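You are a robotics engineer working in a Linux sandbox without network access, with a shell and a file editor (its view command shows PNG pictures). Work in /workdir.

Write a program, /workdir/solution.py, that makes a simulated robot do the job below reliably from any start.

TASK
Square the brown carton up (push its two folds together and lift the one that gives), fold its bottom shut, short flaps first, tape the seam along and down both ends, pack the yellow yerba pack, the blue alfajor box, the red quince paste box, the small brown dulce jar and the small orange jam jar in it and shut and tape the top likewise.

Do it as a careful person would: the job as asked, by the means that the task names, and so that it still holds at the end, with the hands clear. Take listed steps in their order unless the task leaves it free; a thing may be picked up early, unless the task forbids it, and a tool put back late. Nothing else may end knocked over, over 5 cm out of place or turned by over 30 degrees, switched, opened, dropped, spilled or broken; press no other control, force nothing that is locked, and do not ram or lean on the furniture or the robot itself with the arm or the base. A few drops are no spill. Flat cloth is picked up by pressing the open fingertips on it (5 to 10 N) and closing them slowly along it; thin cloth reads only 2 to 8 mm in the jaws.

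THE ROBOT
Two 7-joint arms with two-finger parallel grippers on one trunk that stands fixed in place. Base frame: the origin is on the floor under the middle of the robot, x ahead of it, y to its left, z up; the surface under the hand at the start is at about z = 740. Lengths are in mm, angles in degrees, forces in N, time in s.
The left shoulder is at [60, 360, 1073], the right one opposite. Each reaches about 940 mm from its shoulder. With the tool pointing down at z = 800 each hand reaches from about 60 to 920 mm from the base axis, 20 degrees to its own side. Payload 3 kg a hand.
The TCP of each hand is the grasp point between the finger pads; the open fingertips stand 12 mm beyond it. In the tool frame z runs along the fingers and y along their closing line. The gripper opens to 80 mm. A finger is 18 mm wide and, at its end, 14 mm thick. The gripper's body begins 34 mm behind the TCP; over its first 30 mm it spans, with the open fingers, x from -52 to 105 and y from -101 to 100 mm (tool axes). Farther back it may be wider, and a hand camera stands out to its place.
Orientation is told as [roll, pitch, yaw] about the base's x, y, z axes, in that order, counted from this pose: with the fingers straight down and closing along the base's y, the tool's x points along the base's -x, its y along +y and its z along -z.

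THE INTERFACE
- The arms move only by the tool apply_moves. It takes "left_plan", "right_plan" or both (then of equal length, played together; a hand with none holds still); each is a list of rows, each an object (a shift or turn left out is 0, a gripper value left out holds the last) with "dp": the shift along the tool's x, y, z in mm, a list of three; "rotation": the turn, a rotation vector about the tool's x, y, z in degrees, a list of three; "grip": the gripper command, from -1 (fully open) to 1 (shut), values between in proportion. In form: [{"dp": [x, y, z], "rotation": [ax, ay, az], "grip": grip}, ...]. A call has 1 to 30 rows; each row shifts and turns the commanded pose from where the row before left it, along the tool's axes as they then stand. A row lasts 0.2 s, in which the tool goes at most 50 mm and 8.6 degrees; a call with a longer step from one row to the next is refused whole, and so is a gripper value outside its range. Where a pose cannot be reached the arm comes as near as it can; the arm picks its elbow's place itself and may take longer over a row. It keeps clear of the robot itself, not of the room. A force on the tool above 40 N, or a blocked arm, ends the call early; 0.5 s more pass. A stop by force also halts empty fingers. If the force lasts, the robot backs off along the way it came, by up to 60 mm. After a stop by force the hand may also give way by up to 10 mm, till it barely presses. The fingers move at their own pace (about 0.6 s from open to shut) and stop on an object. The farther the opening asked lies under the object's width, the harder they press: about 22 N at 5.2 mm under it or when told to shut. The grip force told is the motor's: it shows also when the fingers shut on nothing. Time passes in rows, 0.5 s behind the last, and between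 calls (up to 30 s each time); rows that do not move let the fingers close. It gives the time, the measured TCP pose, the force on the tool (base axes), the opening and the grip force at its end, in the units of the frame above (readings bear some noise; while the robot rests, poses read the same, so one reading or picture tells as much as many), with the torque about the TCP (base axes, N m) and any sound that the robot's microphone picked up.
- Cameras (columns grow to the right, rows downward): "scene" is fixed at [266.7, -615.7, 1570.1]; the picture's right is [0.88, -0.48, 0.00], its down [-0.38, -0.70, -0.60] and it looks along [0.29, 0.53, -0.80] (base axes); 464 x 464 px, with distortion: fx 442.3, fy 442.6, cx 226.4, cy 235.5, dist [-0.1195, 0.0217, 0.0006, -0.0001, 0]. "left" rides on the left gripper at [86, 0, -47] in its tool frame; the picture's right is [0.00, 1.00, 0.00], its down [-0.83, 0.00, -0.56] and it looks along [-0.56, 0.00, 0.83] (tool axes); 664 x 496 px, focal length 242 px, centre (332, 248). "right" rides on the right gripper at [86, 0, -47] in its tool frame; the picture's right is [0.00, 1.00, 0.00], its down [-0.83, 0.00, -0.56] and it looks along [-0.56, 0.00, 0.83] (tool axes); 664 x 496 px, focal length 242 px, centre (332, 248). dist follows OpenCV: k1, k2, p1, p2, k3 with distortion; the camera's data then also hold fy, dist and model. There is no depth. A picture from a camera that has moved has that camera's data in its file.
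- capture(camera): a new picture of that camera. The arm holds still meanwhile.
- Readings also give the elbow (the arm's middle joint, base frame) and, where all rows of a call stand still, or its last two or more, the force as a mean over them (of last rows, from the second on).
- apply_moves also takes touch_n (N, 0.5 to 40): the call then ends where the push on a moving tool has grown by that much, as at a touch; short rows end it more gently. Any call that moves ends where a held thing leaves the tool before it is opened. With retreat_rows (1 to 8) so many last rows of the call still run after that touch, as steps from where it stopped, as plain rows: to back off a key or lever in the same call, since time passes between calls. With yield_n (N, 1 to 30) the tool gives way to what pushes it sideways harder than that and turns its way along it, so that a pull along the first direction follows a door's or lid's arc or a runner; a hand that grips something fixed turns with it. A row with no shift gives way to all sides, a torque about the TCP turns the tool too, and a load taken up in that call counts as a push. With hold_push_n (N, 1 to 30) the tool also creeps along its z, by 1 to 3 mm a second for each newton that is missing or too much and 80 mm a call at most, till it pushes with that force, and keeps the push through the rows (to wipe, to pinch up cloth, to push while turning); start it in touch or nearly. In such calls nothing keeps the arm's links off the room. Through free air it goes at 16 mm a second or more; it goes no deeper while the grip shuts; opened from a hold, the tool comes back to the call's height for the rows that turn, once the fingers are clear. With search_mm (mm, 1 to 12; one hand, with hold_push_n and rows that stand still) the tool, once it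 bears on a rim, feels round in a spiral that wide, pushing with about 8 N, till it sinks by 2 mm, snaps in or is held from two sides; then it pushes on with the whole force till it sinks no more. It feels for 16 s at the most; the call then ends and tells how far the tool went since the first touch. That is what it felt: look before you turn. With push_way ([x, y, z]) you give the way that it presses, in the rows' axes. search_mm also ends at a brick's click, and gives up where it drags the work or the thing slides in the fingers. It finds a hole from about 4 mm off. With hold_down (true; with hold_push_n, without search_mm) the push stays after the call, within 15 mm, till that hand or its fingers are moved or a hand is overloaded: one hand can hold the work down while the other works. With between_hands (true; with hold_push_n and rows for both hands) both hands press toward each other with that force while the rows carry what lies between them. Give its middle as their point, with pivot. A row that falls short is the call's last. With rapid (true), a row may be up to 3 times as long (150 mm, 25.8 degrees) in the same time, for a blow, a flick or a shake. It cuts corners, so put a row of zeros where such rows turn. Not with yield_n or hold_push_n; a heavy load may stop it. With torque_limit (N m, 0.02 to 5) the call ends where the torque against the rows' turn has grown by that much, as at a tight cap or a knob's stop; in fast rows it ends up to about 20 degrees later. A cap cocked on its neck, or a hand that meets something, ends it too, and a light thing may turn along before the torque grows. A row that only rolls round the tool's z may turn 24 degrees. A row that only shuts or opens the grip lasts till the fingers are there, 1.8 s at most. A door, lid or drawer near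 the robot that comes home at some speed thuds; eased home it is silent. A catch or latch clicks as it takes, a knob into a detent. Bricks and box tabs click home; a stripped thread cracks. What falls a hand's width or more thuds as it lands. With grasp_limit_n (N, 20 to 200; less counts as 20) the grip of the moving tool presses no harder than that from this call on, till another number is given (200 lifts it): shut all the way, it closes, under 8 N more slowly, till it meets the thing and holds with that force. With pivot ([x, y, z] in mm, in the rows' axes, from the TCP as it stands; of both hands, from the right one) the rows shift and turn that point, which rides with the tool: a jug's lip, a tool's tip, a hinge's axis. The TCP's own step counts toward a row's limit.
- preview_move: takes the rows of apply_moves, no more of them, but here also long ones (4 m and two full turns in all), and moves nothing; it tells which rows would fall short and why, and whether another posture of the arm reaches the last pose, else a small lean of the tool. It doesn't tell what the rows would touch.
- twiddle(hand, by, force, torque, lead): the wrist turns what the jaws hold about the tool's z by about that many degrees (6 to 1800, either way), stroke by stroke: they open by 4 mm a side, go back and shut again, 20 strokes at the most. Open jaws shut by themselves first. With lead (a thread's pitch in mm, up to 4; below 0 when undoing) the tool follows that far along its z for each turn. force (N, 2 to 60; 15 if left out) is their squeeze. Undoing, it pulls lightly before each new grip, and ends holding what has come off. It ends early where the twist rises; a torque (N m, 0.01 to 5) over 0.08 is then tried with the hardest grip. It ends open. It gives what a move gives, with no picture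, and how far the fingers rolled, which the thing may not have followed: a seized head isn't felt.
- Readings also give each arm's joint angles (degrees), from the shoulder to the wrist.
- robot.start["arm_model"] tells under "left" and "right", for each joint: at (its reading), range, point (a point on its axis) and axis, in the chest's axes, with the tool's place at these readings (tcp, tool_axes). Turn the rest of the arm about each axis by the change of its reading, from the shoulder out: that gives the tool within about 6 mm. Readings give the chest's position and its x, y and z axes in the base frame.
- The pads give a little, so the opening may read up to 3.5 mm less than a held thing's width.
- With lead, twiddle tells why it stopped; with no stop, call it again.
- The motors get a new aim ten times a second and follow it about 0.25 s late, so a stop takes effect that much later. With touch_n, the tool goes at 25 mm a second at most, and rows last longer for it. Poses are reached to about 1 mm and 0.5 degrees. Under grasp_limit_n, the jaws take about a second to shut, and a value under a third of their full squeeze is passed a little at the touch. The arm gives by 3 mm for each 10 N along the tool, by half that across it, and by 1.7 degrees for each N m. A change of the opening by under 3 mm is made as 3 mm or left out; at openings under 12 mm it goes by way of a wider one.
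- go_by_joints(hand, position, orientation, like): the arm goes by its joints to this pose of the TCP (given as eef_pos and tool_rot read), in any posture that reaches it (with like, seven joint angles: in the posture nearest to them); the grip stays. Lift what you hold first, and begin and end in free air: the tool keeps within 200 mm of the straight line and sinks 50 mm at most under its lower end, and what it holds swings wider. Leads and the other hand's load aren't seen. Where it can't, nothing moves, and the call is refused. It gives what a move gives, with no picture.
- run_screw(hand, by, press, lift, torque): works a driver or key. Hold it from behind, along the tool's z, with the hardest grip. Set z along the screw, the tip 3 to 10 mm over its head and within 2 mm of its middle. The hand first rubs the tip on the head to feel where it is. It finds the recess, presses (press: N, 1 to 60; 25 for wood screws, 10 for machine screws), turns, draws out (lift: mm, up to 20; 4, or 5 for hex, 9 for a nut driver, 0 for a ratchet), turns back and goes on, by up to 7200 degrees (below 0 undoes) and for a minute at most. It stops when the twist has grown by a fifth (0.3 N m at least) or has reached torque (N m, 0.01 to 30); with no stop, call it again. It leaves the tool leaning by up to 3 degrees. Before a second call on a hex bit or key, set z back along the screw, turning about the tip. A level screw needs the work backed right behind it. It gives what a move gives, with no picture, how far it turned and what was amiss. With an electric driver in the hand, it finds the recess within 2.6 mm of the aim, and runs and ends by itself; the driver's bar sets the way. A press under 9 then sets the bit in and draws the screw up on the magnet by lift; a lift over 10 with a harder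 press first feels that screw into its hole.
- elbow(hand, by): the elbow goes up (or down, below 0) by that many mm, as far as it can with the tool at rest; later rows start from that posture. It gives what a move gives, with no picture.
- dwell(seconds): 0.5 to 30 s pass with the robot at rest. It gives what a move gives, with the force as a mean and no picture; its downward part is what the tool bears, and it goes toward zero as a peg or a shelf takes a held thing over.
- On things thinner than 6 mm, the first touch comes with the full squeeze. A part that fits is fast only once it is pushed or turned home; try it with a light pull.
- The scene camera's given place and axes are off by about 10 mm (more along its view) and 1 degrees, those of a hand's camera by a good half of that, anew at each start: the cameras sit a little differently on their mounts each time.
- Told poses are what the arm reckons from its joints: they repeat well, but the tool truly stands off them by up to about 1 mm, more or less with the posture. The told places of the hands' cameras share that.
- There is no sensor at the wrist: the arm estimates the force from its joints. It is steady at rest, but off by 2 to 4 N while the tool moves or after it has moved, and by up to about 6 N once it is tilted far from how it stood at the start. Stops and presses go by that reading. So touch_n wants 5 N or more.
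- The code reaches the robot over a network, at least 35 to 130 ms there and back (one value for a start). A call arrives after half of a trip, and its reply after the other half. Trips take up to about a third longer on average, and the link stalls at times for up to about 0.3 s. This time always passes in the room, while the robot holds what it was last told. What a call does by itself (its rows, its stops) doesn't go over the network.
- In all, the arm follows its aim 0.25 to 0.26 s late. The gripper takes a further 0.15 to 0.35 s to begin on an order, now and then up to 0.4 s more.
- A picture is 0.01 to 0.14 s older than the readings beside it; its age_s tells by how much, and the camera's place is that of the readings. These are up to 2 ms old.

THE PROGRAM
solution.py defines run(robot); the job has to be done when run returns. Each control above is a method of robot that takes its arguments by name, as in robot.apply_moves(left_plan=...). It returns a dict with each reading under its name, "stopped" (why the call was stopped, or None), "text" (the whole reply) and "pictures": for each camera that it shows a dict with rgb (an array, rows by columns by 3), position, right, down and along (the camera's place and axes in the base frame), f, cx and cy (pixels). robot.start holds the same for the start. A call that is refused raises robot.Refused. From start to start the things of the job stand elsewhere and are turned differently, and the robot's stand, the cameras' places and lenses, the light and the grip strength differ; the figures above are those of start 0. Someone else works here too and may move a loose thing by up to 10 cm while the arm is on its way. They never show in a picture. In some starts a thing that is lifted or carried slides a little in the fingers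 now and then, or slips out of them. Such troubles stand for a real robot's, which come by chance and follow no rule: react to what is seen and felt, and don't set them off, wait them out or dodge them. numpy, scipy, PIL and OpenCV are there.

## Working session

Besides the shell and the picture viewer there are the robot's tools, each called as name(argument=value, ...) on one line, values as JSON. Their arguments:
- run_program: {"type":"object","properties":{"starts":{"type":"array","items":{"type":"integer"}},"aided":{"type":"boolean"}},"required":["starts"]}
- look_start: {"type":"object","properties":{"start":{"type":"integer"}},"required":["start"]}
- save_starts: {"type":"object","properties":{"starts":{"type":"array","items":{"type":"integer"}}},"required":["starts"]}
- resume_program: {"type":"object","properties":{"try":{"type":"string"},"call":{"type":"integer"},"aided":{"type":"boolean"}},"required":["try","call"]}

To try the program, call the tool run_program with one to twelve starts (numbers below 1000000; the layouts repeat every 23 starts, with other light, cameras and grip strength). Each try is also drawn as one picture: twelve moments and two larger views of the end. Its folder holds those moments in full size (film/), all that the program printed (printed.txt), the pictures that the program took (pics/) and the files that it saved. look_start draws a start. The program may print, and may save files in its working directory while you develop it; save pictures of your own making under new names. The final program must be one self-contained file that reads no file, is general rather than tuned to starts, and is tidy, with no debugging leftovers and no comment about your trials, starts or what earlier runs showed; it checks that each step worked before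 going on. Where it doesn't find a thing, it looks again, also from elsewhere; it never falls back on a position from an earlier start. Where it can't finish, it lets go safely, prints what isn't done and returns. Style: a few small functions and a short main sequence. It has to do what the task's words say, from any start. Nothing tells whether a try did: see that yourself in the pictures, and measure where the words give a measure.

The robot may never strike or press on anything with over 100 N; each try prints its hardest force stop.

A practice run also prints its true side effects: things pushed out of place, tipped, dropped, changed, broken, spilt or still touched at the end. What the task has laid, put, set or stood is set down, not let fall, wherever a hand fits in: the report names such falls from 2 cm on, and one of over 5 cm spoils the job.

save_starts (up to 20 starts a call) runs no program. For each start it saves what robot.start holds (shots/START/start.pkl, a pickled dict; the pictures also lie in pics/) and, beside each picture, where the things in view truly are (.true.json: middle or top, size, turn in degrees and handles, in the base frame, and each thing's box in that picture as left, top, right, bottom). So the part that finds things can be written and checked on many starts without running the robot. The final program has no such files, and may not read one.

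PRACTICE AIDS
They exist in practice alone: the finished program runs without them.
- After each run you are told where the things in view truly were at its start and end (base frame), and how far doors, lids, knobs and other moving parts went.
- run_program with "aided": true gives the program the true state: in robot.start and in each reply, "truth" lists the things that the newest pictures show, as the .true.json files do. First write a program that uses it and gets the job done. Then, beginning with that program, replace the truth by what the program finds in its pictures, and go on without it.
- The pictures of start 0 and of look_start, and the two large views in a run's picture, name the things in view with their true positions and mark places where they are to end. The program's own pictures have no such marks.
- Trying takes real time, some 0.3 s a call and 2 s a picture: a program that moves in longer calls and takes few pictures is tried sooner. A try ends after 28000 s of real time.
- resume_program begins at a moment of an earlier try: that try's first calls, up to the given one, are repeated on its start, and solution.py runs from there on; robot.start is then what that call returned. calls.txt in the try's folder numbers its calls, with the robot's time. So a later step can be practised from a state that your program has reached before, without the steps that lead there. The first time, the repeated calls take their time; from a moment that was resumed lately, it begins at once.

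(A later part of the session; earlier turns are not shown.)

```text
truly, at the start (base frame, mm): brown carton middle [560.0, -135.0, 742.0], turned -90.0 degrees; yellow yerba pack middle [735.0, 174.0, 775.0], turned 170.0 degrees; brown carton inside top [515.0, -135.0, 823.0], turned -90.0 degrees; blue alfajor box middle [718.0, 84.0, 771.0], turned 170.0 degrees; red quince paste box middle [759.0, 307.0, 767.0], turned 170.0 degrees; small brown dulce jar middle [799.0, 239.0, 779.0], turned 170.0 degrees; small orange jam jar middle [697.0, 257.0, 779.0], turned 170.0 degrees; green parts tray middle [737.0, 187.0, 746.0], turned 170.0 degrees; brown carton back wall middle [560.0, -295.0, 751.0], turned to 178.0 degrees (shut 90.0, open 0.0); brown carton left wall middle [560.0, -95.0, 748.0], turned to 2.0 degrees (shut 90.0, open 0.0); brown carton front bottom flap middle [469.0, -135.0, 742.0], turned to 0.0 degrees (shut 90.0, open 0.0); brown carton left bottom flap middle [473.0, -95.0, 748.0], turned to 0.0 degrees (shut 90.0, open 0.0); brown carton back bottom flap middle [469.0, -295.0, 751.0], turned to 0.0 degrees (shut 90.0, open 0.0); brown carton front top flap middle [651.0, -135.0, 742.0], turned to 0.0 degrees (shut 90.0, open 0.0); brown carton left top flap middle [647.0, -95.0, 748.0], turned to 0.0 degrees (shut 90.0, open 0.0); brown carton back top flap middle [651.0, -295.0, 751.0], turned to 0.0 degrees (shut 90.0, open 0.0)
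truly, at the end (base frame, mm): brown carton middle [495.0, -94.0, 792.0], turned 33.0 degrees; brown carton left top flap middle [474.0, -204.0, 839.0], turned to 89.8 degrees (shut 90.0, open 0.0); brown carton right top flap middle [611.0, -117.0, 839.0], turned to 89.8 degrees (shut 90.0, open 0.0); brown carton front top flap middle [517.0, -128.0, 843.0], turned to 90.1 degrees (shut 90.0, open 0.0); brown carton back top flap middle [568.0, -193.0, 843.0], turned to 90.0 degrees (shut 90.0, open 0.0); brown carton left wall middle [441.0, -227.0, 792.0], turned to 87.6 degrees (shut 90.0, open 0.0); brown carton right wall middle [644.0, -93.0, 792.0], turned to 87.6 degrees (shut 90.0, open 0.0); brown carton back wall middle [590.0, -227.0, 792.0], turned to 92.4 degrees (shut 90.0, open 0.0); green parts tray middle [737.0, 187.0, 746.0], turned 170.0 degrees; red tape gun middle [587.0, -534.0, 769.0], turned 1.0 degrees; carton leaflet middle [900.0, -205.0, 873.0], turned -90.0 degrees
truly, parts that move: brown carton back wall turns from 90 (shut) to 0 (open) degrees: 178 at the start, 46.1 to 178 on the way, 92.4 at the end; brown carton left wall turns from 90 (shut) to 0 (open) degrees: 2 at the start, 2 to 133.9 on the way, 87.6 at the end; brown carton front bottom flap turns from 90 (shut) to 0 (open) degrees: 0 at the start, 0 to 90.3 on the way, 90 at the end; brown carton left bottom flap turns from 90 (shut) to 0 (open) degrees: 0 at the start, 0 to 164.8 on the way, 89.7 at the end; brown carton back bottom flap turns from 90 (shut) to 0 (open) degrees: 0 at the start, 0 to 90.2 on the way, 90 at the end; brown carton front top flap turns from 90 (shut) to 0 (open) degrees: 0 at the start, -64.8 to 90.2 on the way, 90.1 at the end; brown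 carton left top flap turns from 90 (shut) to 0 (open) degrees: 0 at the start, 0 to 99.7 on the way, 89.8 at the end; brown carton back top flap turns from 90 (shut) to 0 (open) degrees: 0 at the start, -66 to 90.1 on the way, 90 at the end
The carton is packed and taped.

start 7005: the program ran to its end; ended at 1101 s after 623 calls; force stops 0; side effects: none; picture: runs/133_start7005/film.png
truly, at the start (base frame, mm): brown carton middle [645.0, -177.0, 742.0], turned -79.0 degrees; yellow yerba pack middle [752.0, 158.0, 775.0], turned -121.0 degrees; brown carton inside top [601.0, -185.0, 823.0], turned -79.0 degrees; blue alfajor box middle [831.0, 111.0, 771.0], turned -121.0 degrees; red quince paste box middle [636.0, 227.0, 767.0], turned -121.0 degrees; small brown dulce jar middle [714.0, 241.0, 779.0], turned -121.0 degrees; small orange jam jar middle [661.0, 152.0, 779.0], turned -121.0 degrees; brown carton front bottom flap middle [555.0, -194.0, 742.0], turned to 0.0 degrees (shut 90.0, open 0.0); brown carton left bottom flap middle [551.0, -154.0, 748.0], turned to 0.0 degrees (shut 90.0, open 0.0); brown carton back bottom flap middle [586.0, -351.0, 751.0], turned to 0.0 degrees (shut 90.0, open 0.0); brown carton left wall middle [637.0, -137.0, 748.0], turned to 2.0 degrees (shut 90.0, open 0.0); brown carton back wall middle [675.0, -333.0, 751.0], turned to 178.0 degrees (shut 90.0, open 0.0); brown carton left top flap middle [723.0, -120.0, 748.0], turned to 0.0 degrees (shut 90.0, open 0.0); brown carton front top flap middle [734.0, -159.0, 742.0], turned to 0.0 degrees (shut 90.0, open 0.0); brown carton back top flap middle [765.0, -316.0, 751.0], turned to 0.0 degrees (shut 90.0, open 0.0); green parts tray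 middle [741.0, 165.0, 746.0], turned -121.0 degrees
truly, at the end (base frame, mm): brown carton middle [546.0, -107.0, 792.0], turned 26.0 degrees; brown carton right top flap middle [658.0, -145.0, 839.0], turned to 89.7 degrees (shut 90.0, open 0.0); brown carton left top flap middle [511.0, -213.0, 839.0], turned to 89.7 degrees (shut 90.0, open 0.0); brown carton front top flap middle [564.0, -144.0, 843.0], turned to 90.0 degrees (shut 90.0, open 0.0); brown carton back top flap middle [606.0, -214.0, 843.0], turned to 90.0 degrees (shut 90.0, open 0.0); brown carton right wall middle [694.0, -125.0, 792.0], turned to 87.6 degrees (shut 90.0, open 0.0); brown carton left wall middle [476.0, -233.0, 792.0], turned to 87.6 degrees (shut 90.0, open 0.0); brown carton back wall middle [624.0, -251.0, 792.0], turned to 92.4 degrees (shut 90.0, open 0.0); green parts tray middle [741.0, 165.0, 746.0], turned -121.0 degrees; red tape gun middle [637.0, -630.0, 769.0], turned 1.0 degrees
truly, parts that move: brown carton front bottom flap turns from 90 (shut) to 0 (open) degrees: 0 at the start, 0 to 90.3 on the way, 90 at the end; brown carton left bottom flap turns from 90 (shut) to 0 (open) degrees: 0 at the start, 0 to 164.6 on the way, 89.7 at the end; brown carton back bottom flap turns from 90 (shut) to 0 (open) degrees: 0 at the start, 0 to 90.2 on the way, 90 at the end; brown carton left wall turns from 90 (shut) to 0 (open) degrees: 2 at the start, 2 to 134.1 on the way, 87.6 at the end; brown carton back wall turns from 90 (shut) to 0 (open) degrees: 178 at the start, 46 to 178 on the way, 92.4 at the end; brown carton left top flap turns from 90 (shut) to 0 (open) degrees: 0 at the start, -0.4 to 99.5 on the way, 89.7 at the end; brown carton front top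 flap turns from 90 (shut) to 0 (open) degrees: 0 at the start, -64.8 to 90 on the way, 90 at the end; brown carton back top flap turns from 90 (shut) to 0 (open) degrees: 0 at the start, -66.5 to 90 on the way, 90 at the end
The carton is packed and taped.

start 7006: the program ran to its end; ended at 1032 s after 622 calls; force stops 0; side effects: none; picture: runs/133_start7006/film.png
truly, at the start (base frame, mm): brown carton middle [587.0, -199.0, 742.0], turned -96.0 degrees; yellow yerba pack middle [553.0, 86.0, 775.0], turned -77.0 degrees; brown carton inside top [542.0, -195.0, 823.0], turned -96.0 degrees; blue alfajor box middle [643.0, 107.0, 771.0], turned -77.0 degrees; red quince paste box middle [421.0, 57.0, 767.0], turned -77.0 degrees; small brown dulce jar middle [468.0, 120.0, 779.0], turned -77.0 degrees; small orange jam jar middle [491.0, 19.0, 779.0], turned -77.0 degrees; brown carton back bottom flap middle [480.0, -349.0, 751.0], turned to 0.0 degrees (shut 90.0, open 0.0); brown carton back wall middle [570.0, -358.0, 751.0], turned to 178.0 degrees (shut 90.0, open 0.0); brown carton right bottom flap middle [479.0, -389.0, 745.0], turned to -0.0 degrees (shut 90.0, open 0.0); brown carton right wall middle [566.0, -398.0, 745.0], turned to 2.0 degrees (shut 90.0, open 0.0); brown carton back top flap middle [661.0, -368.0, 751.0], turned to 0.0 degrees (shut 90.0, open 0.0); brown carton front bottom flap middle [496.0, -190.0, 742.0], turned to 0.0 degrees (shut 90.0, open 0.0); brown carton right top flap middle [653.0, -407.0, 745.0], turned to -0.0 degrees (shut 90.0, open 0.0); brown carton left bottom flap middle [504.0, -151.0, 748.0], turned to 0.0 degrees (shut 90.0, open 0.0); brown carton left wall middle [591.0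, -159.0, 748.0], turned to 2.0 degrees (shut 90.0, open 0.0)
truly, at the end (base frame, mm): brown carton middle [526.0, -145.0, 792.0], turned 27.0 degrees; brown carton right top flap middle [639.0, -181.0, 839.0], turned to 89.8 degrees (shut 90.0, open 0.0); brown carton left top flap middle [493.0, -252.0, 839.0], turned to 89.8 degrees (shut 90.0, open 0.0); brown carton front top flap middle [544.0, -182.0, 843.0], turned to 90.1 degrees (shut 90.0, open 0.0); brown carton back top flap middle [588.0, -252.0, 843.0], turned to 90.1 degrees (shut 90.0, open 0.0); brown carton right wall middle [674.0, -161.0, 792.0], turned to 87.6 degrees (shut 90.0, open 0.0); brown carton left wall middle [458.0, -272.0, 792.0], turned to 87.6 degrees (shut 90.0, open 0.0); brown carton back wall middle [606.0, -288.0, 792.0], turned to 92.4 degrees (shut 90.0, open 0.0); green parts tray middle [540.0, 83.0, 746.0], turned -77.0 degrees; red tape gun middle [549.0, -625.0, 769.0], turned 20.0 degrees; carton leaflet middle [874.0, -200.0, 873.0], turned -90.0 degrees
truly, parts that move: brown carton back bottom flap turns from 90 (shut) to 0 (open) degrees: 0 at the start, 0 to 90.3 on the way, 90 at the end; brown carton back wall turns from 90 (shut) to 0 (open) degrees: 178 at the start, 45.6 to 178 on the way, 92.4 at the end; brown carton right bottom flap turns from 90 (shut) to 0 (open) degrees: -0 at the start, -0 to 165.3 on the way, 89.7 at the end; brown carton right wall turns from 90 (shut) to 0 (open) degrees: 2 at the start, 2 to 134.4 on the way, 87.6 at the end; brown carton back top flap turns from 90 (shut) to 0 (open) degrees: 0 at the start, -66.4 to 90.1 on the way, 90.1 at the end; brown carton front bottom flap turns from 90 (shut) to 0 (open) degrees: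 0 at the start, -0.1 to 90.3 on the way, 90 at the end; brown carton right top flap turns from 90 (shut) to 0 (open) degrees: -0 at the start, -1.1 to 89.8 on the way, 89.8 at the end; brown carton left bottom flap turns from 90 (shut) to 0 (open) degrees: 0 at the start, 0 to 165.4 on the way, 89.7 at the end
The carton is packed and taped.

start 7007: the program ran to its end; ended at 1038 s after 624 calls; force stops 0; side effects: none; picture: runs/133_start7007/film.png
truly, at the start (base frame, mm): brown carton middle [577.0, -167.0, 742.0], turned -92.0 degrees; yellow yerba pack middle [550.0, 122.0, 775.0], turned 83.0 degrees; brown carton inside top [532.0, -165.0, 823.0], turned -92.0 degrees; blue alfajor box middle [459.0, 133.0, 771.0], turned 83.0 degrees; red quince paste box middle [684.0, 106.0, 767.0], turned 83.0 degrees; small brown dulce jar middle [618.0, 61.0, 779.0], turned 83.0 degrees; small orange jam jar middle [631.0, 165.0, 779.0], turned 83.0 degrees; brown carton back bottom flap middle [481.0, -324.0, 751.0], turned to 0.0 degrees (shut 90.0, open 0.0); brown carton front bottom flap middle [485.0, -164.0, 742.0], turned to 0.0 degrees (shut 90.0, open 0.0); brown carton left bottom flap middle [490.0, -124.0, 748.0], turned to 0.0 degrees (shut 90.0, open 0.0); brown carton right bottom flap middle [484.0, -364.0, 745.0], turned to -0.0 degrees (shut 90.0, open 0.0); brown carton back wall middle [572.0, -327.0, 751.0], turned to 178.0 degrees (shut 90.0, open 0.0); green parts tray middle [563.0, 120.0, 746.0], turned 83.0 degrees; brown carton left wall middle [578.0, -127.0, 748.0], turned to 2.0 degrees (shut 90.0, open 0.0); brown carton right wall middle [571.0, -367.0, 745.0], turned to 2.0 degrees (shut 90.0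, open 0.0); brown carton back top flap middle [663.0, -329.0, 751.0], turned to 0.0 degrees (shut 90.0, open 0.0)
truly, at the end (base frame, mm): brown carton middle [498.0, -100.0, 792.0], turned 33.0 degrees; brown carton right top flap middle [614.0, -124.0, 839.0], turned to 89.8 degrees (shut 90.0, open 0.0); brown carton left top flap middle [476.0, -210.0, 839.0], turned to 89.8 degrees (shut 90.0, open 0.0); brown carton front top flap middle [520.0, -134.0, 843.0], turned to 90.1 degrees (shut 90.0, open 0.0); brown carton back top flap middle [570.0, -200.0, 843.0], turned to 90.1 degrees (shut 90.0, open 0.0); brown carton right wall middle [648.0, -101.0, 792.0], turned to 87.6 degrees (shut 90.0, open 0.0); brown carton left wall middle [443.0, -233.0, 792.0], turned to 87.6 degrees (shut 90.0, open 0.0); green parts tray middle [563.0, 120.0, 746.0], turned 83.0 degrees; brown carton back wall middle [592.0, -234.0, 792.0], turned to 92.4 degrees (shut 90.0, open 0.0); red tape gun middle [539.0, -607.0, 769.0], turned -16.0 degrees
truly, parts that move: brown carton back bottom flap turns from 90 (shut) to 0 (open) degrees: 0 at the start, 0 to 90.3 on the way, 90 at the end; brown carton front bottom flap turns from 90 (shut) to 0 (open) degrees: 0 at the start, -0.1 to 90.3 on the way, 90 at the end; brown carton left bottom flap turns from 90 (shut) to 0 (open) degrees: 0 at the start, 0 to 164.9 on the way, 89.7 at the end; brown carton right bottom flap turns from 90 (shut) to 0 (open) degrees: -0 at the start, -0 to 165.5 on the way, 89.7 at the end; brown carton back wall turns from 90 (shut) to 0 (open) degrees: 178 at the start, 45.6 to 178 on the way, 92.4 at the end; brown carton left wall turns from 90 (shut) to 0 (open) degrees: 2 at the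 start, 2 to 134.4 on the way, 87.6 at the end; brown carton right wall turns from 90 (shut) to 0 (open) degrees: 2 at the start, 2 to 134.4 on the way, 87.6 at the end; brown carton back top flap turns from 90 (shut) to 0 (open) degrees: 0 at the start, -66.8 to 90.1 on the way, 90.1 at the end
The carton is packed and taped.

start 7008: the program ran to its end; ended at 1094 s after 656 calls; force stops 0; side effects: none; picture: runs/133_start7008/film.png
truly, at the start (base frame, mm): brown carton middle [663.0, -274.0, 742.0], turned -64.0 degrees; yellow yerba pack middle [664.0, 43.0, 775.0], turned 180.0 degrees; brown carton inside top [623.0, -293.0, 823.0], turned -64.0 degrees; blue alfajor box middle [664.0, -49.0, 771.0], turned 180.0 degrees; red quince paste box middle [664.0, 178.0, 767.0], turned 180.0 degrees; small brown dulce jar middle [716.0, 118.0, 779.0], turned 180.0 degrees; small orange jam jar middle [612.0, 118.0, 779.0], turned 180.0 degrees; brown carton left bottom flap middle [567.0, -276.0, 748.0], turned to 0.0 degrees (shut 90.0, open 0.0); brown carton front bottom flap middle [581.0, -314.0, 742.0], turned to 0.0 degrees (shut 90.0, open 0.0); green parts tray middle [664.0, 56.0, 746.0], turned 180.0 degrees; brown carton left wall middle [646.0, -238.0, 748.0], turned to 2.0 degrees (shut 90.0, open 0.0); brown carton back bottom flap middle [651.0, -458.0, 751.0], turned to 0.0 degrees (shut 90.0, open 0.0); brown carton left top flap middle [724.0, -200.0, 748.0], turned to 0.0 degrees (shut 90.0, open 0.0); brown carton back wall middle [733.0, -418.0, 751.0], turned to 178.0 degrees (shut 90.0, open 0.0); brown carton front top flap middle [745.0, -234.0, 742.0], turned to 0.0 degrees (shut 90.0, open 0.0);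 brown carton right wall middle [751.0, -454.0, 745.0], turned to 2.0 degrees (shut 90.0, open 0.0)
truly, at the end (base frame, mm): brown carton middle [503.0, -173.0, 792.0], turned 27.0 degrees; brown carton left top flap middle [470.0, -279.0, 839.0], turned to 89.9 degrees (shut 90.0, open 0.0); brown carton right top flap middle [616.0, -208.0, 839.0], turned to 89.9 degrees (shut 90.0, open 0.0); brown carton front top flap middle [521.0, -209.0, 843.0], turned to 90.1 degrees (shut 90.0, open 0.0); brown carton back top flap middle [564.0, -279.0, 843.0], turned to 90.1 degrees (shut 90.0, open 0.0); brown carton left wall middle [434.0, -300.0, 792.0], turned to 87.6 degrees (shut 90.0, open 0.0); brown carton right wall middle [651.0, -188.0, 792.0], turned to 87.6 degrees (shut 90.0, open 0.0); brown carton back wall middle [583.0, -315.0, 792.0], turned to 92.4 degrees (shut 90.0, open 0.0); green parts tray middle [664.0, 56.0, 746.0], turned 180.0 degrees; red tape gun middle [680.0, -647.0, 769.0], turned 4.0 degrees
truly, parts that move: brown carton left bottom flap turns from 90 (shut) to 0 (open) degrees: 0 at the start, 0 to 165.1 on the way, 89.7 at the end; brown carton front bottom flap turns from 90 (shut) to 0 (open) degrees: 0 at the start, -0.2 to 90.3 on the way, 90 at the end; brown carton left wall turns from 90 (shut) to 0 (open) degrees: 2 at the start, 2 to 134.3 on the way, 87.6 at the end; brown carton back bottom flap turns from 90 (shut) to 0 (open) degrees: 0 at the start, 0 to 90.2 on the way, 90 at the end; brown carton left top flap turns from 90 (shut) to 0 (open) degrees: 0 at the start, -0.3 to 98.5 on the way, 89.9 at the end; brown carton back wall turns from 90 (shut) to 0 (open) degrees: 178 at the start, 45.7 to 178 on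 the way, 92.4 at the end; brown carton front top flap turns from 90 (shut) to 0 (open) degrees: 0 at the start, -65.1 to 90.2 on the way, 90.1 at the end; brown carton right wall turns from 90 (shut) to 0 (open) degrees: 2 at the start, 2 to 134.3 on the way, 87.6 at the end
The carton is packed and taped.

start 7009: the program ran to its end; ended at 1122 s after 690 calls; force stops 0; side effects: none; picture: runs/133_start7009/film.png
truly, at the start (base frame, mm): brown carton middle [474.0, -175.0, 742.0], turned -94.0 degrees; yellow yerba pack middle [486.0, 148.0, 775.0], turned 109.0 degrees; brown carton inside top [429.0, -172.0, 823.0], turned -94.0 degrees; blue alfajor box middle [399.0, 118.0, 771.0], turned 109.0 degrees; red quince paste box middle [614.0, 192.0, 767.0], turned 109.0 degrees; small brown dulce jar middle [574.0, 123.0, 779.0], turned 109.0 degrees; small orange jam jar middle [540.0, 222.0, 779.0], turned 109.0 degrees; green parts tray middle [499.0, 152.0, 746.0], turned 109.0 degrees; carton leaflet middle [724.0, -236.0, 873.0], turned -89.0 degrees; brown carton back top flap middle [555.0, -340.0, 751.0], turned to 0.0 degrees (shut 90.0, open 0.0); brown carton back wall middle [464.0, -335.0, 751.0], turned to 178.0 degrees (shut 90.0, open 0.0); brown carton front top flap middle [565.0, -181.0, 742.0], turned to 0.0 degrees (shut 90.0, open 0.0); brown carton right top flap middle [548.0, -380.0, 745.0], turned to -0.0 degrees (shut 90.0, open 0.0); brown carton right wall middle [461.0, -375.0, 745.0], turned to 2.0 degrees (shut 90.0, open 0.0); brown carton left top flap middle [564.0, -141.0, 748.0], turned to 0.0 degrees (shut 90.0, open 0.0); brown carton left wall middle [477.0, -135.0, 748.0], turned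 to 2.0 degrees (shut 90.0, open 0.0)
truly, at the end (base frame, mm): brown carton middle [391.0, -89.0, 792.0], turned 48.0 degrees; brown carton right top flap middle [510.0, -82.0, 839.0], turned to 90.0 degrees (shut 90.0, open 0.0); brown carton left top flap middle [399.0, -201.0, 839.0], turned to 90.0 degrees (shut 90.0, open 0.0); brown carton right wall middle [536.0, -51.0, 792.0], turned to 87.6 degrees (shut 90.0, open 0.0); brown carton left wall middle [373.0, -232.0, 792.0], turned to 87.6 degrees (shut 90.0, open 0.0); brown carton front top flap middle [422.0, -116.0, 843.0], turned to 90.3 degrees (shut 90.0, open 0.0); brown carton back top flap middle [487.0, -167.0, 843.0], turned to 90.2 degrees (shut 90.0, open 0.0); green parts tray middle [499.0, 152.0, 746.0], turned 109.0 degrees; brown carton back wall middle [517.0, -194.0, 792.0], turned to 92.4 degrees (shut 90.0, open 0.0); red tape gun middle [399.0, -552.0, 769.0], turned -16.0 degrees; carton leaflet middle [724.0, -236.0, 873.0], turned -89.0 degrees
truly, parts that move: brown carton back top flap turns from 90 (shut) to 0 (open) degrees: 0 at the start, -66.8 to 90.2 on the way, 90.2 at the end; brown carton back wall turns from 90 (shut) to 0 (open) degrees: 178 at the start, 45.8 to 178 on the way, 92.4 at the end; brown carton front top flap turns from 90 (shut) to 0 (open) degrees: 0 at the start, -64.9 to 90.3 on the way, 90.3 at the end; brown carton right top flap turns from 90 (shut) to 0 (open) degrees: -0 at the start, -1.7 to 90 on the way, 90 at the end; brown carton right wall turns from 90 (shut) to 0 (open) degrees: 2 at the start, 2 to 134.2 on the way, 87.6 at the end; brown carton left top flap turns from 90 (shut) to 0 (open) degrees: 0 at the start, -1.7 to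 99.7 on the way, 90 at the end; brown carton left wall turns from 90 (shut) to 0 (open) degrees: 2 at the start, 2 to 134.2 on the way, 87.6 at the end; brown carton back bottom flap turns from 90 (shut) to 0 (open) degrees: 0 at the start, 0 to 90.3 on the way, 90 at the end
The carton is packed and taped.

start 7010: the program ran to its end; ended at 1128 s after 669 calls; force stops 0; side effects: none; picture: runs/133_start7010/film.png
truly, at the start (base frame, mm): brown carton middle [564.0, -245.0, 742.0], turned -81.0 degrees; yellow yerba pack middle [733.0, 24.0, 775.0], turned 90.0 degrees; brown carton inside top [519.0, -252.0, 823.0], turned -81.0 degrees; blue alfajor box middle [641.0, 24.0, 771.0], turned 90.0 degrees; red quince paste box middle [868.0, 23.0, 767.0], turned 90.0 degrees; small brown dulce jar middle [808.0, -28.0, 779.0], turned 90.0 degrees; small orange jam jar middle [808.0, 76.0, 779.0], turned 90.0 degrees; brown carton front bottom flap middle [473.0, -259.0, 742.0], turned to 0.0 degrees (shut 90.0, open 0.0); brown carton left bottom flap middle [471.0, -219.0, 748.0], turned to 0.0 degrees (shut 90.0, open 0.0); brown carton back bottom flap middle [498.0, -417.0, 751.0], turned to 0.0 degrees (shut 90.0, open 0.0); brown carton left wall middle [557.0, -205.0, 748.0], turned to 2.0 degrees (shut 90.0, open 0.0); green parts tray middle [746.0, 24.0, 746.0], turned 90.0 degrees; brown carton back wall middle [588.0, -403.0, 751.0], turned to 178.0 degrees (shut 90.0, open 0.0); brown carton front top flap middle [654.0, -231.0, 742.0], turned to 0.0 degrees (shut 90.0, open 0.0); brown carton left top flap middle [644.0, -192.0, 748.0], turned to 0.0 degrees (shut 90.0, open 0.0); brown carton back top flap middle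 [678.0, -389.0, 751.0], turned to 0.0 degrees (shut 90.0, open 0.0)
truly, at the end (base frame, mm): brown carton middle [497.0, -177.0, 792.0], turned 29.0 degrees; brown carton right top flap middle [611.0, -210.0, 839.0], turned to 89.8 degrees (shut 90.0, open 0.0); brown carton left top flap middle [467.0, -285.0, 839.0], turned to 89.8 degrees (shut 90.0, open 0.0); brown carton front top flap middle [516.0, -213.0, 843.0], turned to 90.1 degrees (shut 90.0, open 0.0); brown carton back top flap middle [561.0, -282.0, 843.0], turned to 90.1 degrees (shut 90.0, open 0.0); brown carton right wall middle [646.0, -189.0, 792.0], turned to 87.6 degrees (shut 90.0, open 0.0); brown carton left wall middle [432.0, -306.0, 792.0], turned to 87.6 degrees (shut 90.0, open 0.0); brown carton back wall middle [581.0, -318.0, 792.0], turned to 92.4 degrees (shut 90.0, open 0.0); green parts tray middle [744.0, 24.0, 746.0], turned 90.0 degrees; red tape gun middle [576.0, -720.0, 769.0], turned 1.0 degrees
truly, parts that move: brown carton front bottom flap turns from 90 (shut) to 0 (open) degrees: 0 at the start, -0.1 to 90.3 on the way, 90 at the end; brown carton left bottom flap turns from 90 (shut) to 0 (open) degrees: 0 at the start, 0 to 165.1 on the way, 89.7 at the end; brown carton back bottom flap turns from 90 (shut) to 0 (open) degrees: 0 at the start, 0 to 90.2 on the way, 90 at the end; brown carton left wall turns from 90 (shut) to 0 (open) degrees: 2 at the start, 2 to 134.2 on the way, 87.6 at the end; brown carton back wall turns from 90 (shut) to 0 (open) degrees: 178 at the start, 45.8 to 178 on the way, 92.4 at the end; brown carton front top flap turns from 90 (shut) to 0 (open) degrees: 0 at the start, -65.7 to 90.1 on the way, 90.1 at the end; brown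 carton left top flap turns from 90 (shut) to 0 (open) degrees: 0 at the start, -0.6 to 99.6 on the way, 89.8 at the end; brown carton back top flap turns from 90 (shut) to 0 (open) degrees: 0 at the start, -66.9 to 90.1 on the way, 90.1 at the end
The carton is packed and taped.

start 7011: the program ran to its end; ended at 1071 s after 630 calls; force stops 0; side effects: none; picture: runs/133_start7011/film.png
truly, at the start (base frame, mm): brown carton middle [651.0, -203.0, 742.0], turned -90.0 degrees; yellow yerba pack middle [669.0, 169.0, 775.0], turned 13.0 degrees; brown carton inside top [606.0, -203.0, 823.0], turned -90.0 degrees; blue alfajor box middle [648.0, 258.0, 771.0], turned 13.0 degrees; red quince paste box middle [700.0, 37.0, 767.0], turned 13.0 degrees; small brown dulce jar middle [636.0, 83.0, 779.0], turned 13.0 degrees; small orange jam jar middle [737.0, 108.0, 779.0], turned 13.0 degrees; green parts tray middle [672.0, 156.0, 746.0], turned 13.0 degrees; brown carton front bottom flap middle [560.0, -204.0, 742.0], turned to 0.0 degrees (shut 90.0, open 0.0); brown carton left bottom flap middle [563.0, -163.0, 748.0], turned to 0.0 degrees (shut 90.0, open 0.0); brown carton back bottom flap middle [561.0, -363.0, 751.0], turned to 0.0 degrees (shut 90.0, open 0.0); brown carton left wall middle [651.0, -163.0, 748.0], turned to 2.0 degrees (shut 90.0, open 0.0); brown carton back wall middle [652.0, -363.0, 751.0], turned to 178.0 degrees (shut 90.0, open 0.0); brown carton left top flap middle [738.0, -162.0, 748.0], turned to 0.0 degrees (shut 90.0, open 0.0); brown carton front top flap middle [742.0, -202.0, 742.0], turned to 0.0 degrees (shut 90.0, open 0.0); brown carton back top flap middle [744.0, -362.0, 751.0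], turned to 0.0 degrees (shut 90.0, open 0.0)
truly, at the end (base frame, mm): brown carton middle [512.0, -114.0, 792.0], turned 29.0 degrees; brown carton left top flap middle [483.0, -222.0, 839.0], turned to 89.8 degrees (shut 90.0, open 0.0); brown carton right top flap middle [626.0, -145.0, 839.0], turned to 89.8 degrees (shut 90.0, open 0.0); brown carton back top flap middle [578.0, -218.0, 843.0], turned to 90.1 degrees (shut 90.0, open 0.0); brown carton front top flap middle [532.0, -150.0, 843.0], turned to 90.1 degrees (shut 90.0, open 0.0); brown carton left wall middle [448.0, -244.0, 792.0], turned to 87.6 degrees (shut 90.0, open 0.0); brown carton right wall middle [661.0, -124.0, 792.0], turned to 87.6 degrees (shut 90.0, open 0.0); brown carton back wall middle [598.0, -254.0, 792.0], turned to 92.4 degrees (shut 90.0, open 0.0); green parts tray middle [672.0, 156.0, 746.0], turned 13.0 degrees; red tape gun middle [632.0, -582.0, 769.0], turned 1.0 degrees
truly, parts that move: brown carton front bottom flap turns from 90 (shut) to 0 (open) degrees: 0 at the start, -0.2 to 90 on the way, 90 at the end; brown carton left bottom flap turns from 90 (shut) to 0 (open) degrees: 0 at the start, 0 to 164.8 on the way, 89.7 at the end; brown carton back bottom flap turns from 90 (shut) to 0 (open) degrees: 0 at the start, 0 to 90 on the way, 90 at the end; brown carton left wall turns from 90 (shut) to 0 (open) degrees: 2 at the start, 2 to 134.1 on the way, 87.6 at the end; brown carton back wall turns from 90 (shut) to 0 (open) degrees: 178 at the start, 45.9 to 178 on the way, 92.4 at the end; brown carton left top flap turns from 90 (shut) to 0 (open) degrees: 0 at the start, -0.1 to 99.3 on the way, 89.8 at the end; brown carton front top flap turns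 from 90 (shut) to 0 (open) degrees: 0 at the start, -65.1 to 90.1 on the way, 90.1 at the end; brown carton back top flap turns from 90 (shut) to 0 (open) degrees: 0 at the start, -66.3 to 90.1 on the way, 90.1 at the end
The carton is packed and taped.

start 7012: the program ran to its end; ended at 1128 s after 657 calls; force stops 0; side effects: none; picture: runs/133_start7012/film.png
truly, at the start (base frame, mm): brown carton middle [617.0, -158.0, 742.0], turned -88.0 degrees; yellow yerba pack middle [669.0, 172.0, 775.0], turned 56.0 degrees; brown carton inside top [572.0, -160.0, 823.0], turned -88.0 degrees; blue alfajor box middle [592.0, 224.0, 771.0], turned 56.0 degrees; red quince paste box middle [780.0, 97.0, 767.0], turned 56.0 degrees; small brown dulce jar middle [702.0, 87.0, 779.0], turned 56.0 degrees; small orange jam jar middle [760.0, 173.0, 779.0], turned 56.0 degrees; brown carton back wall middle [623.0, -318.0, 751.0], turned to 178.0 degrees (shut 90.0, open 0.0); brown carton back top flap middle [715.0, -314.0, 751.0], turned to 0.0 degrees (shut 90.0, open 0.0); brown carton back bottom flap middle [532.0, -322.0, 751.0], turned to 0.0 degrees (shut 90.0, open 0.0); brown carton left wall middle [615.0, -118.0, 748.0], turned to 2.0 degrees (shut 90.0, open 0.0); brown carton right wall middle [625.0, -358.0, 745.0], turned to 2.0 degrees (shut 90.0, open 0.0); brown carton front top flap middle [708.0, -154.0, 742.0], turned to 0.0 degrees (shut 90.0, open 0.0); brown carton right top flap middle [712.0, -354.0, 745.0], turned to -0.0 degrees (shut 90.0, open 0.0); brown carton left top flap middle [702.0, -114.0, 748.0], turned to 0.0 degrees (shut 90.0, open 0.0); brown carton front bottom flap middle [525.0, -162.0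, 742.0], turned to 0.0 degrees (shut 90.0, open 0.0)
truly, at the end (base frame, mm): brown carton middle [478.0, -74.0, 792.0], turned 37.0 degrees; brown carton right top flap middle [596.0, -89.0, 839.0], turned to 89.8 degrees (shut 90.0, open 0.0); brown carton left top flap middle [464.0, -185.0, 839.0], turned to 89.8 degrees (shut 90.0, open 0.0); brown carton front top flap middle [502.0, -106.0, 843.0], turned to 90.1 degrees (shut 90.0, open 0.0); brown carton right wall middle [627.0, -64.0, 792.0], turned to 87.6 degrees (shut 90.0, open 0.0); brown carton left wall middle [433.0, -211.0, 792.0], turned to 87.6 degrees (shut 90.0, open 0.0); brown carton back top flap middle [557.0, -168.0, 843.0], turned to 90.1 degrees (shut 90.0, open 0.0); brown carton back wall middle [582.0, -200.0, 792.0], turned to 92.4 degrees (shut 90.0, open 0.0); green parts tray middle [679.0, 165.0, 746.0], turned 56.0 degrees; red tape gun middle [606.0, -543.0, 769.0], turned 14.0 degrees
truly, parts that move: brown carton back wall turns from 90 (shut) to 0 (open) degrees: 178 at the start, 45.7 to 178 on the way, 92.4 at the end; brown carton back top flap turns from 90 (shut) to 0 (open) degrees: 0 at the start, -66.5 to 90.1 on the way, 90.1 at the end; brown carton back bottom flap turns from 90 (shut) to 0 (open) degrees: 0 at the start, 0 to 90.3 on the way, 90 at the end; brown carton left wall turns from 90 (shut) to 0 (open) degrees: 2 at the start, 2 to 134.3 on the way, 87.6 at the end; brown carton right wall turns from 90 (shut) to 0 (open) degrees: 2 at the start, 2 to 134.3 on the way, 87.6 at the end; brown carton front top flap turns from 90 (shut) to 0 (open) degrees: 0 at the start, -65.7 to 90.1 on the way, 90.1 at the end; brown carton right top flap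 turns from 90 (shut) to 0 (open) degrees: -0 at the start, -1.5 to 89.8 on the way, 89.8 at the end; brown carton left top flap turns from 90 (shut) to 0 (open) degrees: 0 at the start, 0 to 99.9 on the way, 89.8 at the end
The carton is packed and taped.
```

```bash
cd /workdir; md5sum solution.py; ls runs/133_start7001/ runs/133_start7001/pics | head -120; cat runs/133_start7001/printed.txt
```

```text
c0755aa2d47b030ab3e52c62dee4b0d8  solution.py
runs/133_start7001/:
calls.txt
film
film.png
pics
printed.txt
solution.py

runs/133_start7001/pics:
000_left.json
000_left.png
000_right.json
000_right.png
000_scene.json
000_scene.png
006_left.json
006_left.png
007_right.json
007_right.png
015_left.json
015_left.png
016_right.json
016_right.png
025_left.json
025_left.png
026_right.json
026_right.png
037_left.json
037_left.png
038_right.json
038_right.png
047_left.json
047_left.png
048_right.json
048_right.png
055_left.json
055_left.png
056_right.json
056_right.png
068_left.json
068_left.png
069_right.json
069_right.png
076_left.json
076_left.png
077_right.json
077_right.png
091_left.json
091_left.png
092_right.json
092_right.png
101_left.json
101_left.png
102_right.json
102_right.png
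124_left.json
124_left.png
125_right.json
125_right.png
137_left.json
137_left.png
138_right.json
138_right.png
164_left.json
164_left.png
165_right.json
165_right.png
175_left.json
175_left.png
176_right.json
176_right.png
192_left.json
192_left.png
193_right.json
193_right.png
199_left.json
199_left.png
200_right.json
200_right.png
213_left.json
213_left.png
214_right.json
214_right.png
225_left.json
225_left.png
226_right.json
226_right.png
241_left.json
241_left.png
242_right.json
242_right.png
248_right.json
248_right.png
262_left.json
262_left.png
263_right.json
263_right.png
305_left.json
305_left.png
306_right.json
306_right.png
318_left.json
318_left.png
319_right.json
319_right.png
334_left.json
334_left.png
335_right.json
335_right.png
346_left.json
346_left.png
347_right.json
347_right.png
371_left.json
371_left.png
372_right.json
372_right.png
381_left.json
381_left.png
382_right.json
Trying to pack the dulce jar: the dulce jar is not in the carton.
Trying to pack the dulce jar: the leaflet is in the way of the dulce jar.
Trying to pack the dulce jar: the leaflet is in the way of the dulce jar.
Trying to pack the dulce jar: the leaflet is in the way of the dulce jar.
Trying to pack the dulce jar: the dulce jar is not to be found.
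Trying to pack the dulce jar: the leaflet is in the way of the dulce jar.
Trying to pack the dulce jar: the leaflet is in the way of the dulce jar.
Not done: pack the dulce jar, pack the jam jar, shut the top, tape the top
```

View /workdir/runs/133_start7001/film.png

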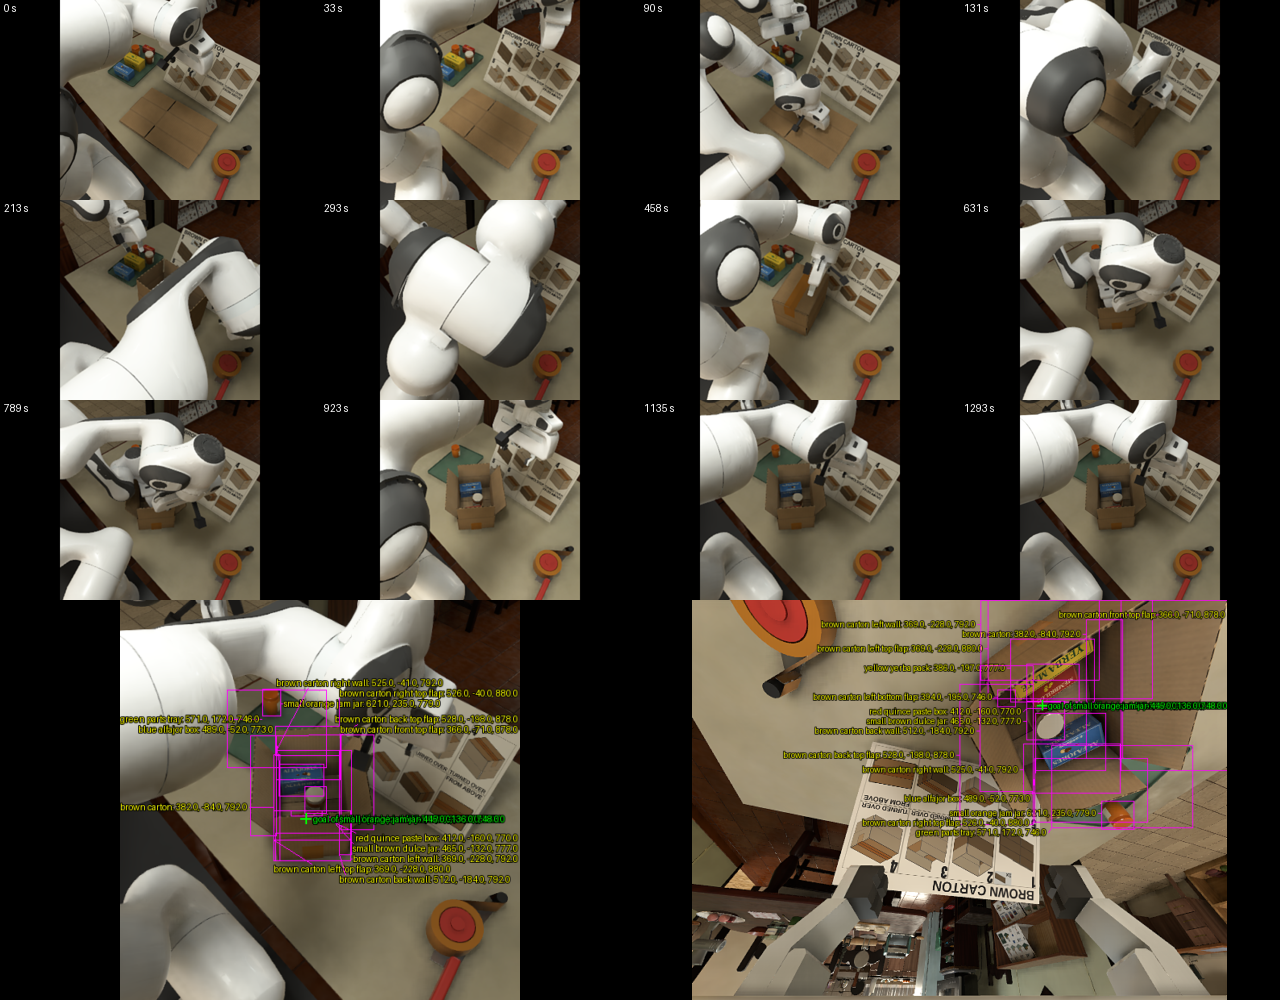

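```bash
cd /workdir; ls runs/133_start7001/pics/*.png | sed 's/.*\///' | tr '\n' ' ' | cut -c 800-; echo; grep -n "is not in the carton" -B75 -A30 solution.py
```

```text
9_right.png 422_left.png 423_right.png 429_left.png 448_left.png 449_right.png 457_left.png 485_left.png 486_right.png 494_left.png 512_left.png 513_right.png 521_left.png 539_left.png 540_right.png 554_left.png 555_right.png 563_left.png 564_right.png 576_left.png 577_right.png 585_left.png 586_right.png 593_left.png 594_right.png 603_left.png 604_right.png 612_left.png 613_right.png 619_left.png 620_right.png 637_left.png 638_right.png 648_left.png 649_right.png 658_left.png 659_right.png 666_left.png 667_right.png 676_left.png 677_right.png 684_left.png 685_right.png 691_left.png 692_right.png 710_left.png 711_right.png 720_left.png 721_right.png 729_left.png 730_right.png 737_left.png 738_right.png 748_left.png 749_right.png 756_left.png 757_right.png 763_left.png 764_right.png 781_left.png 782_right.png 792_left.png 793_right.png 801_left.png 802_right.png 809_left.png 810_right.png 819_left.png 820_right.png 827_left.png 828_right.png 834_left.png 835_right.png 853_left.png 854_right.png 863_left.png 864_right.png 872_left.png 873_right.png 880_left.png 881_right.png 890_left.png 891_right.png 899_left.png 900_right.png 906_left.png 907_right.png 924_left.png 925_right.png 934_left.png 935_right.png 943_left.png 944_right.png 951_left.png 952_right.png 962_left.png 963_right.png 970_left.png 971_right.png 977_left.png 978_right.png 

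1718-        start = facing_lid(views, jar) @ LYING
1719-        options = [(righting_poses(start, grasp), grasp, upright) for grasp, upright in NECK_GRASPS]
1720-        return max(options, key=lambda option: min(ease(scene, left(option[0]), jar), 4 if option[2] else 0))
1721-
1722-    for other in jars_beside(scene, jar):
1723-        if ease(scene, left(choose()[0]), jar) < 4:
1724-            move_aside(scene, other, jar)
1725-    poses, grasp, upright = hover(scene, jar, 'left', choose, 72)
1726-    pick_up(scene, jar, 'left', poses, 47, np.array([[0, 0, TRAY_FLOOR + 25, 42]]), 20)
1727-    grasp = grasp if upright else LYING @ grasp
1728-    poses, yaws = [grasp, raised(grasp, 110)], range(0, 360, 30) if upright else (180, 210, 150)
1729-    spots = apply(scene.things['tray'].pose, box((0, -45, 45), (0, -50, 50, -95, 95), [0]))
1730-    jar.home = max((place(*spot, yaw) for spot in spots for yaw in yaws),
1731-                   key=lambda home: ease(scene, left(home @ poses), jar))
1732-    scene.held['left'] = jar, poses, scene.rig.opening['left']
1733-    put_back(scene, 'left')
1734-
1735-
1736-def recover_good(scene, name):
1737-    """Looks where and how a good lies after a mishap. A jar that has fallen over is stood up."""
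1738-    for _ in range(4):
1739-        thing, views = scene.identify([good(name), good(name, toppled=True)])
1740-        if thing.colour == GOODS[name][0]:
1741-            return
1742-        right_jar(scene, thing, views)
1743-    raise Trouble(f'the {name} does not stay upright')
1744-
1745-
1746-def seen_inside(view, pose, thing):
1747-    """How well the best patch in the carton shows the top of this good."""
1748-    colour, (_, width, height) = GOODS[thing.name][0], thing.size
1749-    xs, colour = (range(-5, 36, 5), 'shaded ' + colour) if 'jar' in thing.name else (range(-100, 101, 5), colour)
1750-    patches = box(xs, range(-60, 61, 5), [3.5 + height])[:, None] + drum(0, 0, min(width / 2 - 8, 14), [0])
1751-    return pick(view.likeness(colour), view.project(apply(pose, patches))).mean(1).max()
1752-
1753-
1754-def is_packed(scene, thing):
1755-    scene.rig.grip(['left'], 80)
1756-    views = [scene.look(hand) for hand in HANDS]
1757-    scene.find(scene.carton, views)
1758-    return seen_inside(views[0], scene.carton.pose, thing) > 0.58
1759-
1760-
1761-def shove(scene, name, hold):
1762-    """Pushes a box on to its place in the carton, where the hand is too wide to set it down."""
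1763-    for strokes in shoving_strokes(name, hold):
1764-        scene.rig.grip(['left'], 0)
1765-        scene.rig.follow(at(scene.carton.pose, strokes))
1766-        for share in (0.5, 1, 0.5):
1767-            scene.rig.grip(['left'], share * PACKING[name][3])
1768-
1769-
1770-def pack(scene, name):
1771-    rig, carton, thing = scene.rig, scene.carton, scene.things[name]
1772-    if thing.left_at is not None and not thing.on_table and norm((thing.left_at - carton.pose)[:2, 3]) < 130:
1773-        scene.approach(at(carton.pose, [(30, {'left': [slot(0, 270, 0, 0, 18, -1)]})]), 80)
1774-        if is_packed(scene, thing):             # in an earlier attempt
1775-            return
1776-    if name in scene.begun or not thing.on_table:
1777-        recover_good(scene, name)
1778-    scene.begun.add(name)
1779-    thing = scene.things[name]
1780-    clear_the_way(scene, thing)
1781-    hold = take(scene, thing)
1782-    strokes = at(carton.pose, packing_strokes(thing, hold))
1783-    flap = block(carton.pose @ shift(0, 82, UPRIGHT) @ rx(carton.shape[0]), (-118, 118), (-2, 2), (0, 81), -10)
1784-    rig.travel(strokes, scene.blocks(), [flap, *scene.blocks(carton)])          # the wrist comes close to the left flap
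1785-    rig.feel(strokes[0][1], 10, 15)
1786-    rig.move(strokes[1][1], 3, touch_n=6)
1787-    require(rig.opening['left'] > thing.size[1] - 10, f'the {name} has left the fingers')
1788-    release(scene, 'left')
1789-    rig.follow(strokes[2:3])
1790-    if PACKING[name][2]:
1791-        shove(scene, name, hold)
1792-    rig.follow(strokes[3:])
1793:    require(is_packed(scene, thing), f'the {name} is not in the carton')
1794-
1795-
1796-def fold_top(scene):
1797-    rig, carton = scene.rig, scene.carton
1798-    scene.expect()
1799-    ends, sides = at(carton.pose, top_ends_strokes()), at(carton.pose, top_sides_strokes())
1800-    scene.reach(ends + sides[2:5:2], 80)
1801-    rig.follow(ends)
1802-    scene.approach([(20, {'left': [rig.aim['left']]})] + sides, 50, carton, kept=['left'])
1803-    rig.follow(sides[:4])
1804-    rig.grip(['left'], 50)
1805-    rig.follow(sides[4:])
1806-    scene.expect(shape=(50, 50, 60, 60))
1807-    require(min(carton.shape[:2]) > 25, 'a long top flap has not stayed folded')
1808-
1809-
1810-STEPS = [('look round', Scene.survey), ('square the carton', square), ('stand it bottom up', stand_up),
1811-         ('fold the short bottom flaps', fold_bottom_ends), ('slide it round', slide, BOTTOM_UP),
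1812-         ('fold the long bottom flaps', fold_bottom_sides), ('tape the bottom', tape, BOTTOM_UP),
1813-         ('set it straight', shift_for_flip), ('turn it upright', flip),
1814-         ('slide it into reach', slide, UPRIGHT), ('open the top', spread),
1815-         *((f'pack the {name}', pack, name) for name in GOODS), ('shut the top', fold_top),
1816-         ('tape the top', tape, UPRIGHT)]
1817-
1818-
1819-def let_go(scene):
1820-    """Puts back what the hands still hold, and takes them up from the work."""
1821-    rig = scene.rig
1822-    rig.rest(1)
1823-    for hand in HANDS:
```

```bash
cd /workdir/dev; cat src/c_things.py; cat mont.py
```

```text
# ---------------------------------------------------------------- the things, as convex parts above the table

# the colour that is looked for, length, width and height, in the order of packing
GOODS = {'yerba pack': ('yellow', 115, 55, 60), 'alfajor box': ('blue', 110, 52, 52), 'quince box': ('red', 75, 32, 45),
         'dulce jar': ('white', 51, 51, 68), 'jam jar': ('orange', 51, 51, 68)}
TRAY_FLOOR = 5
LYING = shift(0, 0, TRAY_FLOOR + 25) @ ry(90) @ shift(0, 0, -TRAY_FLOOR - 34)       # lays a jar down, its lid towards x
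BOTTOM_UP, UPRIGHT = 181, 101       # the height of the walls' upper edge


def tube_parts(angle):
    """The carton on a long wall, opened by the angle; y points to the fold that stays down, x to the top flaps."""
    def walls(half, inset):
        rise = shift(0, -160 * cos(angle), 160 * sin(angle))
        frames = ((shift(0, 120, 3.5) @ rx(180), 240), (shift(0, -120, 3.5) @ rx(180 - angle), 160),
                  (rise @ shift(0, -120, 3.5), 240), (rise @ shift(0, 120, 3.5) @ rx(-angle), 160))
        return np.vstack([apply(frame, box((-half, half), (inset, length - inset), (0, 3.5)))
                          for frame, length in frames])
    return [walls(130.5, 3), walls(50.5, 0)]


def standing(height):
    """The standing carton, x along it, by how far its upper flaps are folded in: left, right, far and near."""
    def ring(long, short, zs):
        return np.vstack([box((-long, long), (-83.3, 83.3), zs), box((-123, 123), (-short, short), zs)])

    def parts(*angles):
        hinges = ((0, 81.75, 117.5, 0.5), (180, 81.75, 117.5, 0.5), (-90, 122, 77, -3), (90, 122, 77, -3))
        return [np.vstack([ring(119.5, 80, (height - UPRIGHT, height)), ring(113, 76, [0])])] + [
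            apply(rz(yaw) @ shift(0, out, height + up) @ rx(angle), box((-half, half), (-1.75, 1.75), (0, 81)))
            for (yaw, out, half, up), angle in zip(hinges, angles)]
    return parts


class Thing:
    """Something on the table: its colour, the parts that have it, the boxes to keep clear of, and where it was seen."""

    def __init__(self, name, colour, model, boxes=None, shape=(), turn=90, size=None):
        self.name, self.colour, self.model, self.fixed, self.shape, self.turn = name, colour, model, boxes, shape, turn
        self.size, self.pose, self.on_table = size, None, False
        self.home = None                            # from where it was taken, until it is put back
        self.left_at = None                         # where the hand was when the thing last left it

    def boxes(self):
        corners = np.vstack(self.model(*self.shape))
        local = self.fixed or [(np.eye(4), *zip(corners.min(0), corners.max(0)))]
        return [(self.pose @ frame, *spans) for frame, *spans in local]

    def middle(self):
        return np.mean([apply(frame, box(*spans)) for frame, *spans in self.boxes()], (0, 1))


def good(name, toppled=False):
    """A good as it stands or, if that makes a difference, on its side; a jar then lies along x."""
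    colour, length, width, height = GOODS[name]
    if toppled and height > width + 10:
        length, width, height = max(length, height), width if 'jar' in name else height, width
    top, half = TRAY_FLOOR + height, np.array([[-length, length], [-width, width]]) / 2
    shown, boxes = box(*half - [-0.7, 0.7], (TRAY_FLOOR + 1, top - 1)), [(np.eye(4), *half, (0, top))]
    if length == width:
        shown = drum(0, 0, width / 2 - 1, (top - (4 if colour == 'white' else 28), top - 2.5))
        boxes = [(rz(yaw), half[0], 0.42 * half[1], (0, top)) for yaw in range(0, 180, 45)]
    elif 'jar' in name:
        ends = TRAY_FLOOR + 1, TRAY_FLOOR + length - 1
        colour, shown = 'amber or white', apply(LYING, drum(0, 0, width / 2 - 1, ends))
    return Thing(name, colour, lambda: [shown], boxes, turn=90 * (length > width), size=(length, width, height))


def tape_gun(overturned=False):
    """Its handle and its roll's hub are red. When it lies overturned, its steel plate hides most of the hub."""
    frame, handle = np.eye(4), box((-152, -23.8), (-27, -7), (16, 44))
    parts = [drum(36.3, 9.3, 38, (53.4, 53.9)), handle]
    if overturned:
        frame, hub = shift(0, 0, 56) @ ry(-3.7) @ rx(180), drum(36.3, 9.3, 38, (4, 4.5))
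        parts = [apply(frame, handle), apply(frame, hub[hub[:, 1] > 25])]
    boxes = [(frame, (-153, -20), (-30, -4), (0, 45)), (frame, (-19, 89), (-45, 63), (0, 58)),
             (frame, (80, 153), (-63, 10), (0, 58))]
    return Thing('tape gun', 'red', lambda: parts, boxes, turn=180)


def inventory():
    tray = [np.vstack([drum(x, y, 15, (0, 12)) for x in (-85, 85) for y in (-135, 135)])]
    return [Thing('carton', 'card', tube_parts, shape=(2,), turn=50),
            Thing('leaflet', 'white', lambda: [apply(ry(36), box((0, 2), (-210, 210), (0, 328)))],
                  [(ry(36), (0, 60), (-210, 210), (0, 328))], turn=20),
            tape_gun(), *map(good, GOODS), Thing('tray', 'green', lambda: tray)]
import sys,glob,os
from PIL import Image,ImageDraw
out,d=sys.argv[1:3]; fs=[glob.glob(f'/workdir/runs/{d}/pics/{n}_*.png')[0] for n in sys.argv[3:]]
c=min(4,len(fs)); w,h=498,372
W=Image.new('RGB',(w*c,h*((len(fs)+c-1)//c)))
for k,f in enumerate(fs):
    im=Image.open(f).convert('RGB').resize((w,h),Image.LANCZOS).rotate(180); ImageDraw.Draw(im).text((3,3),os.path.basename(f),fill='cyan'); W.paste(im,(k%c*w,k//c*h))
W.save(out)
```

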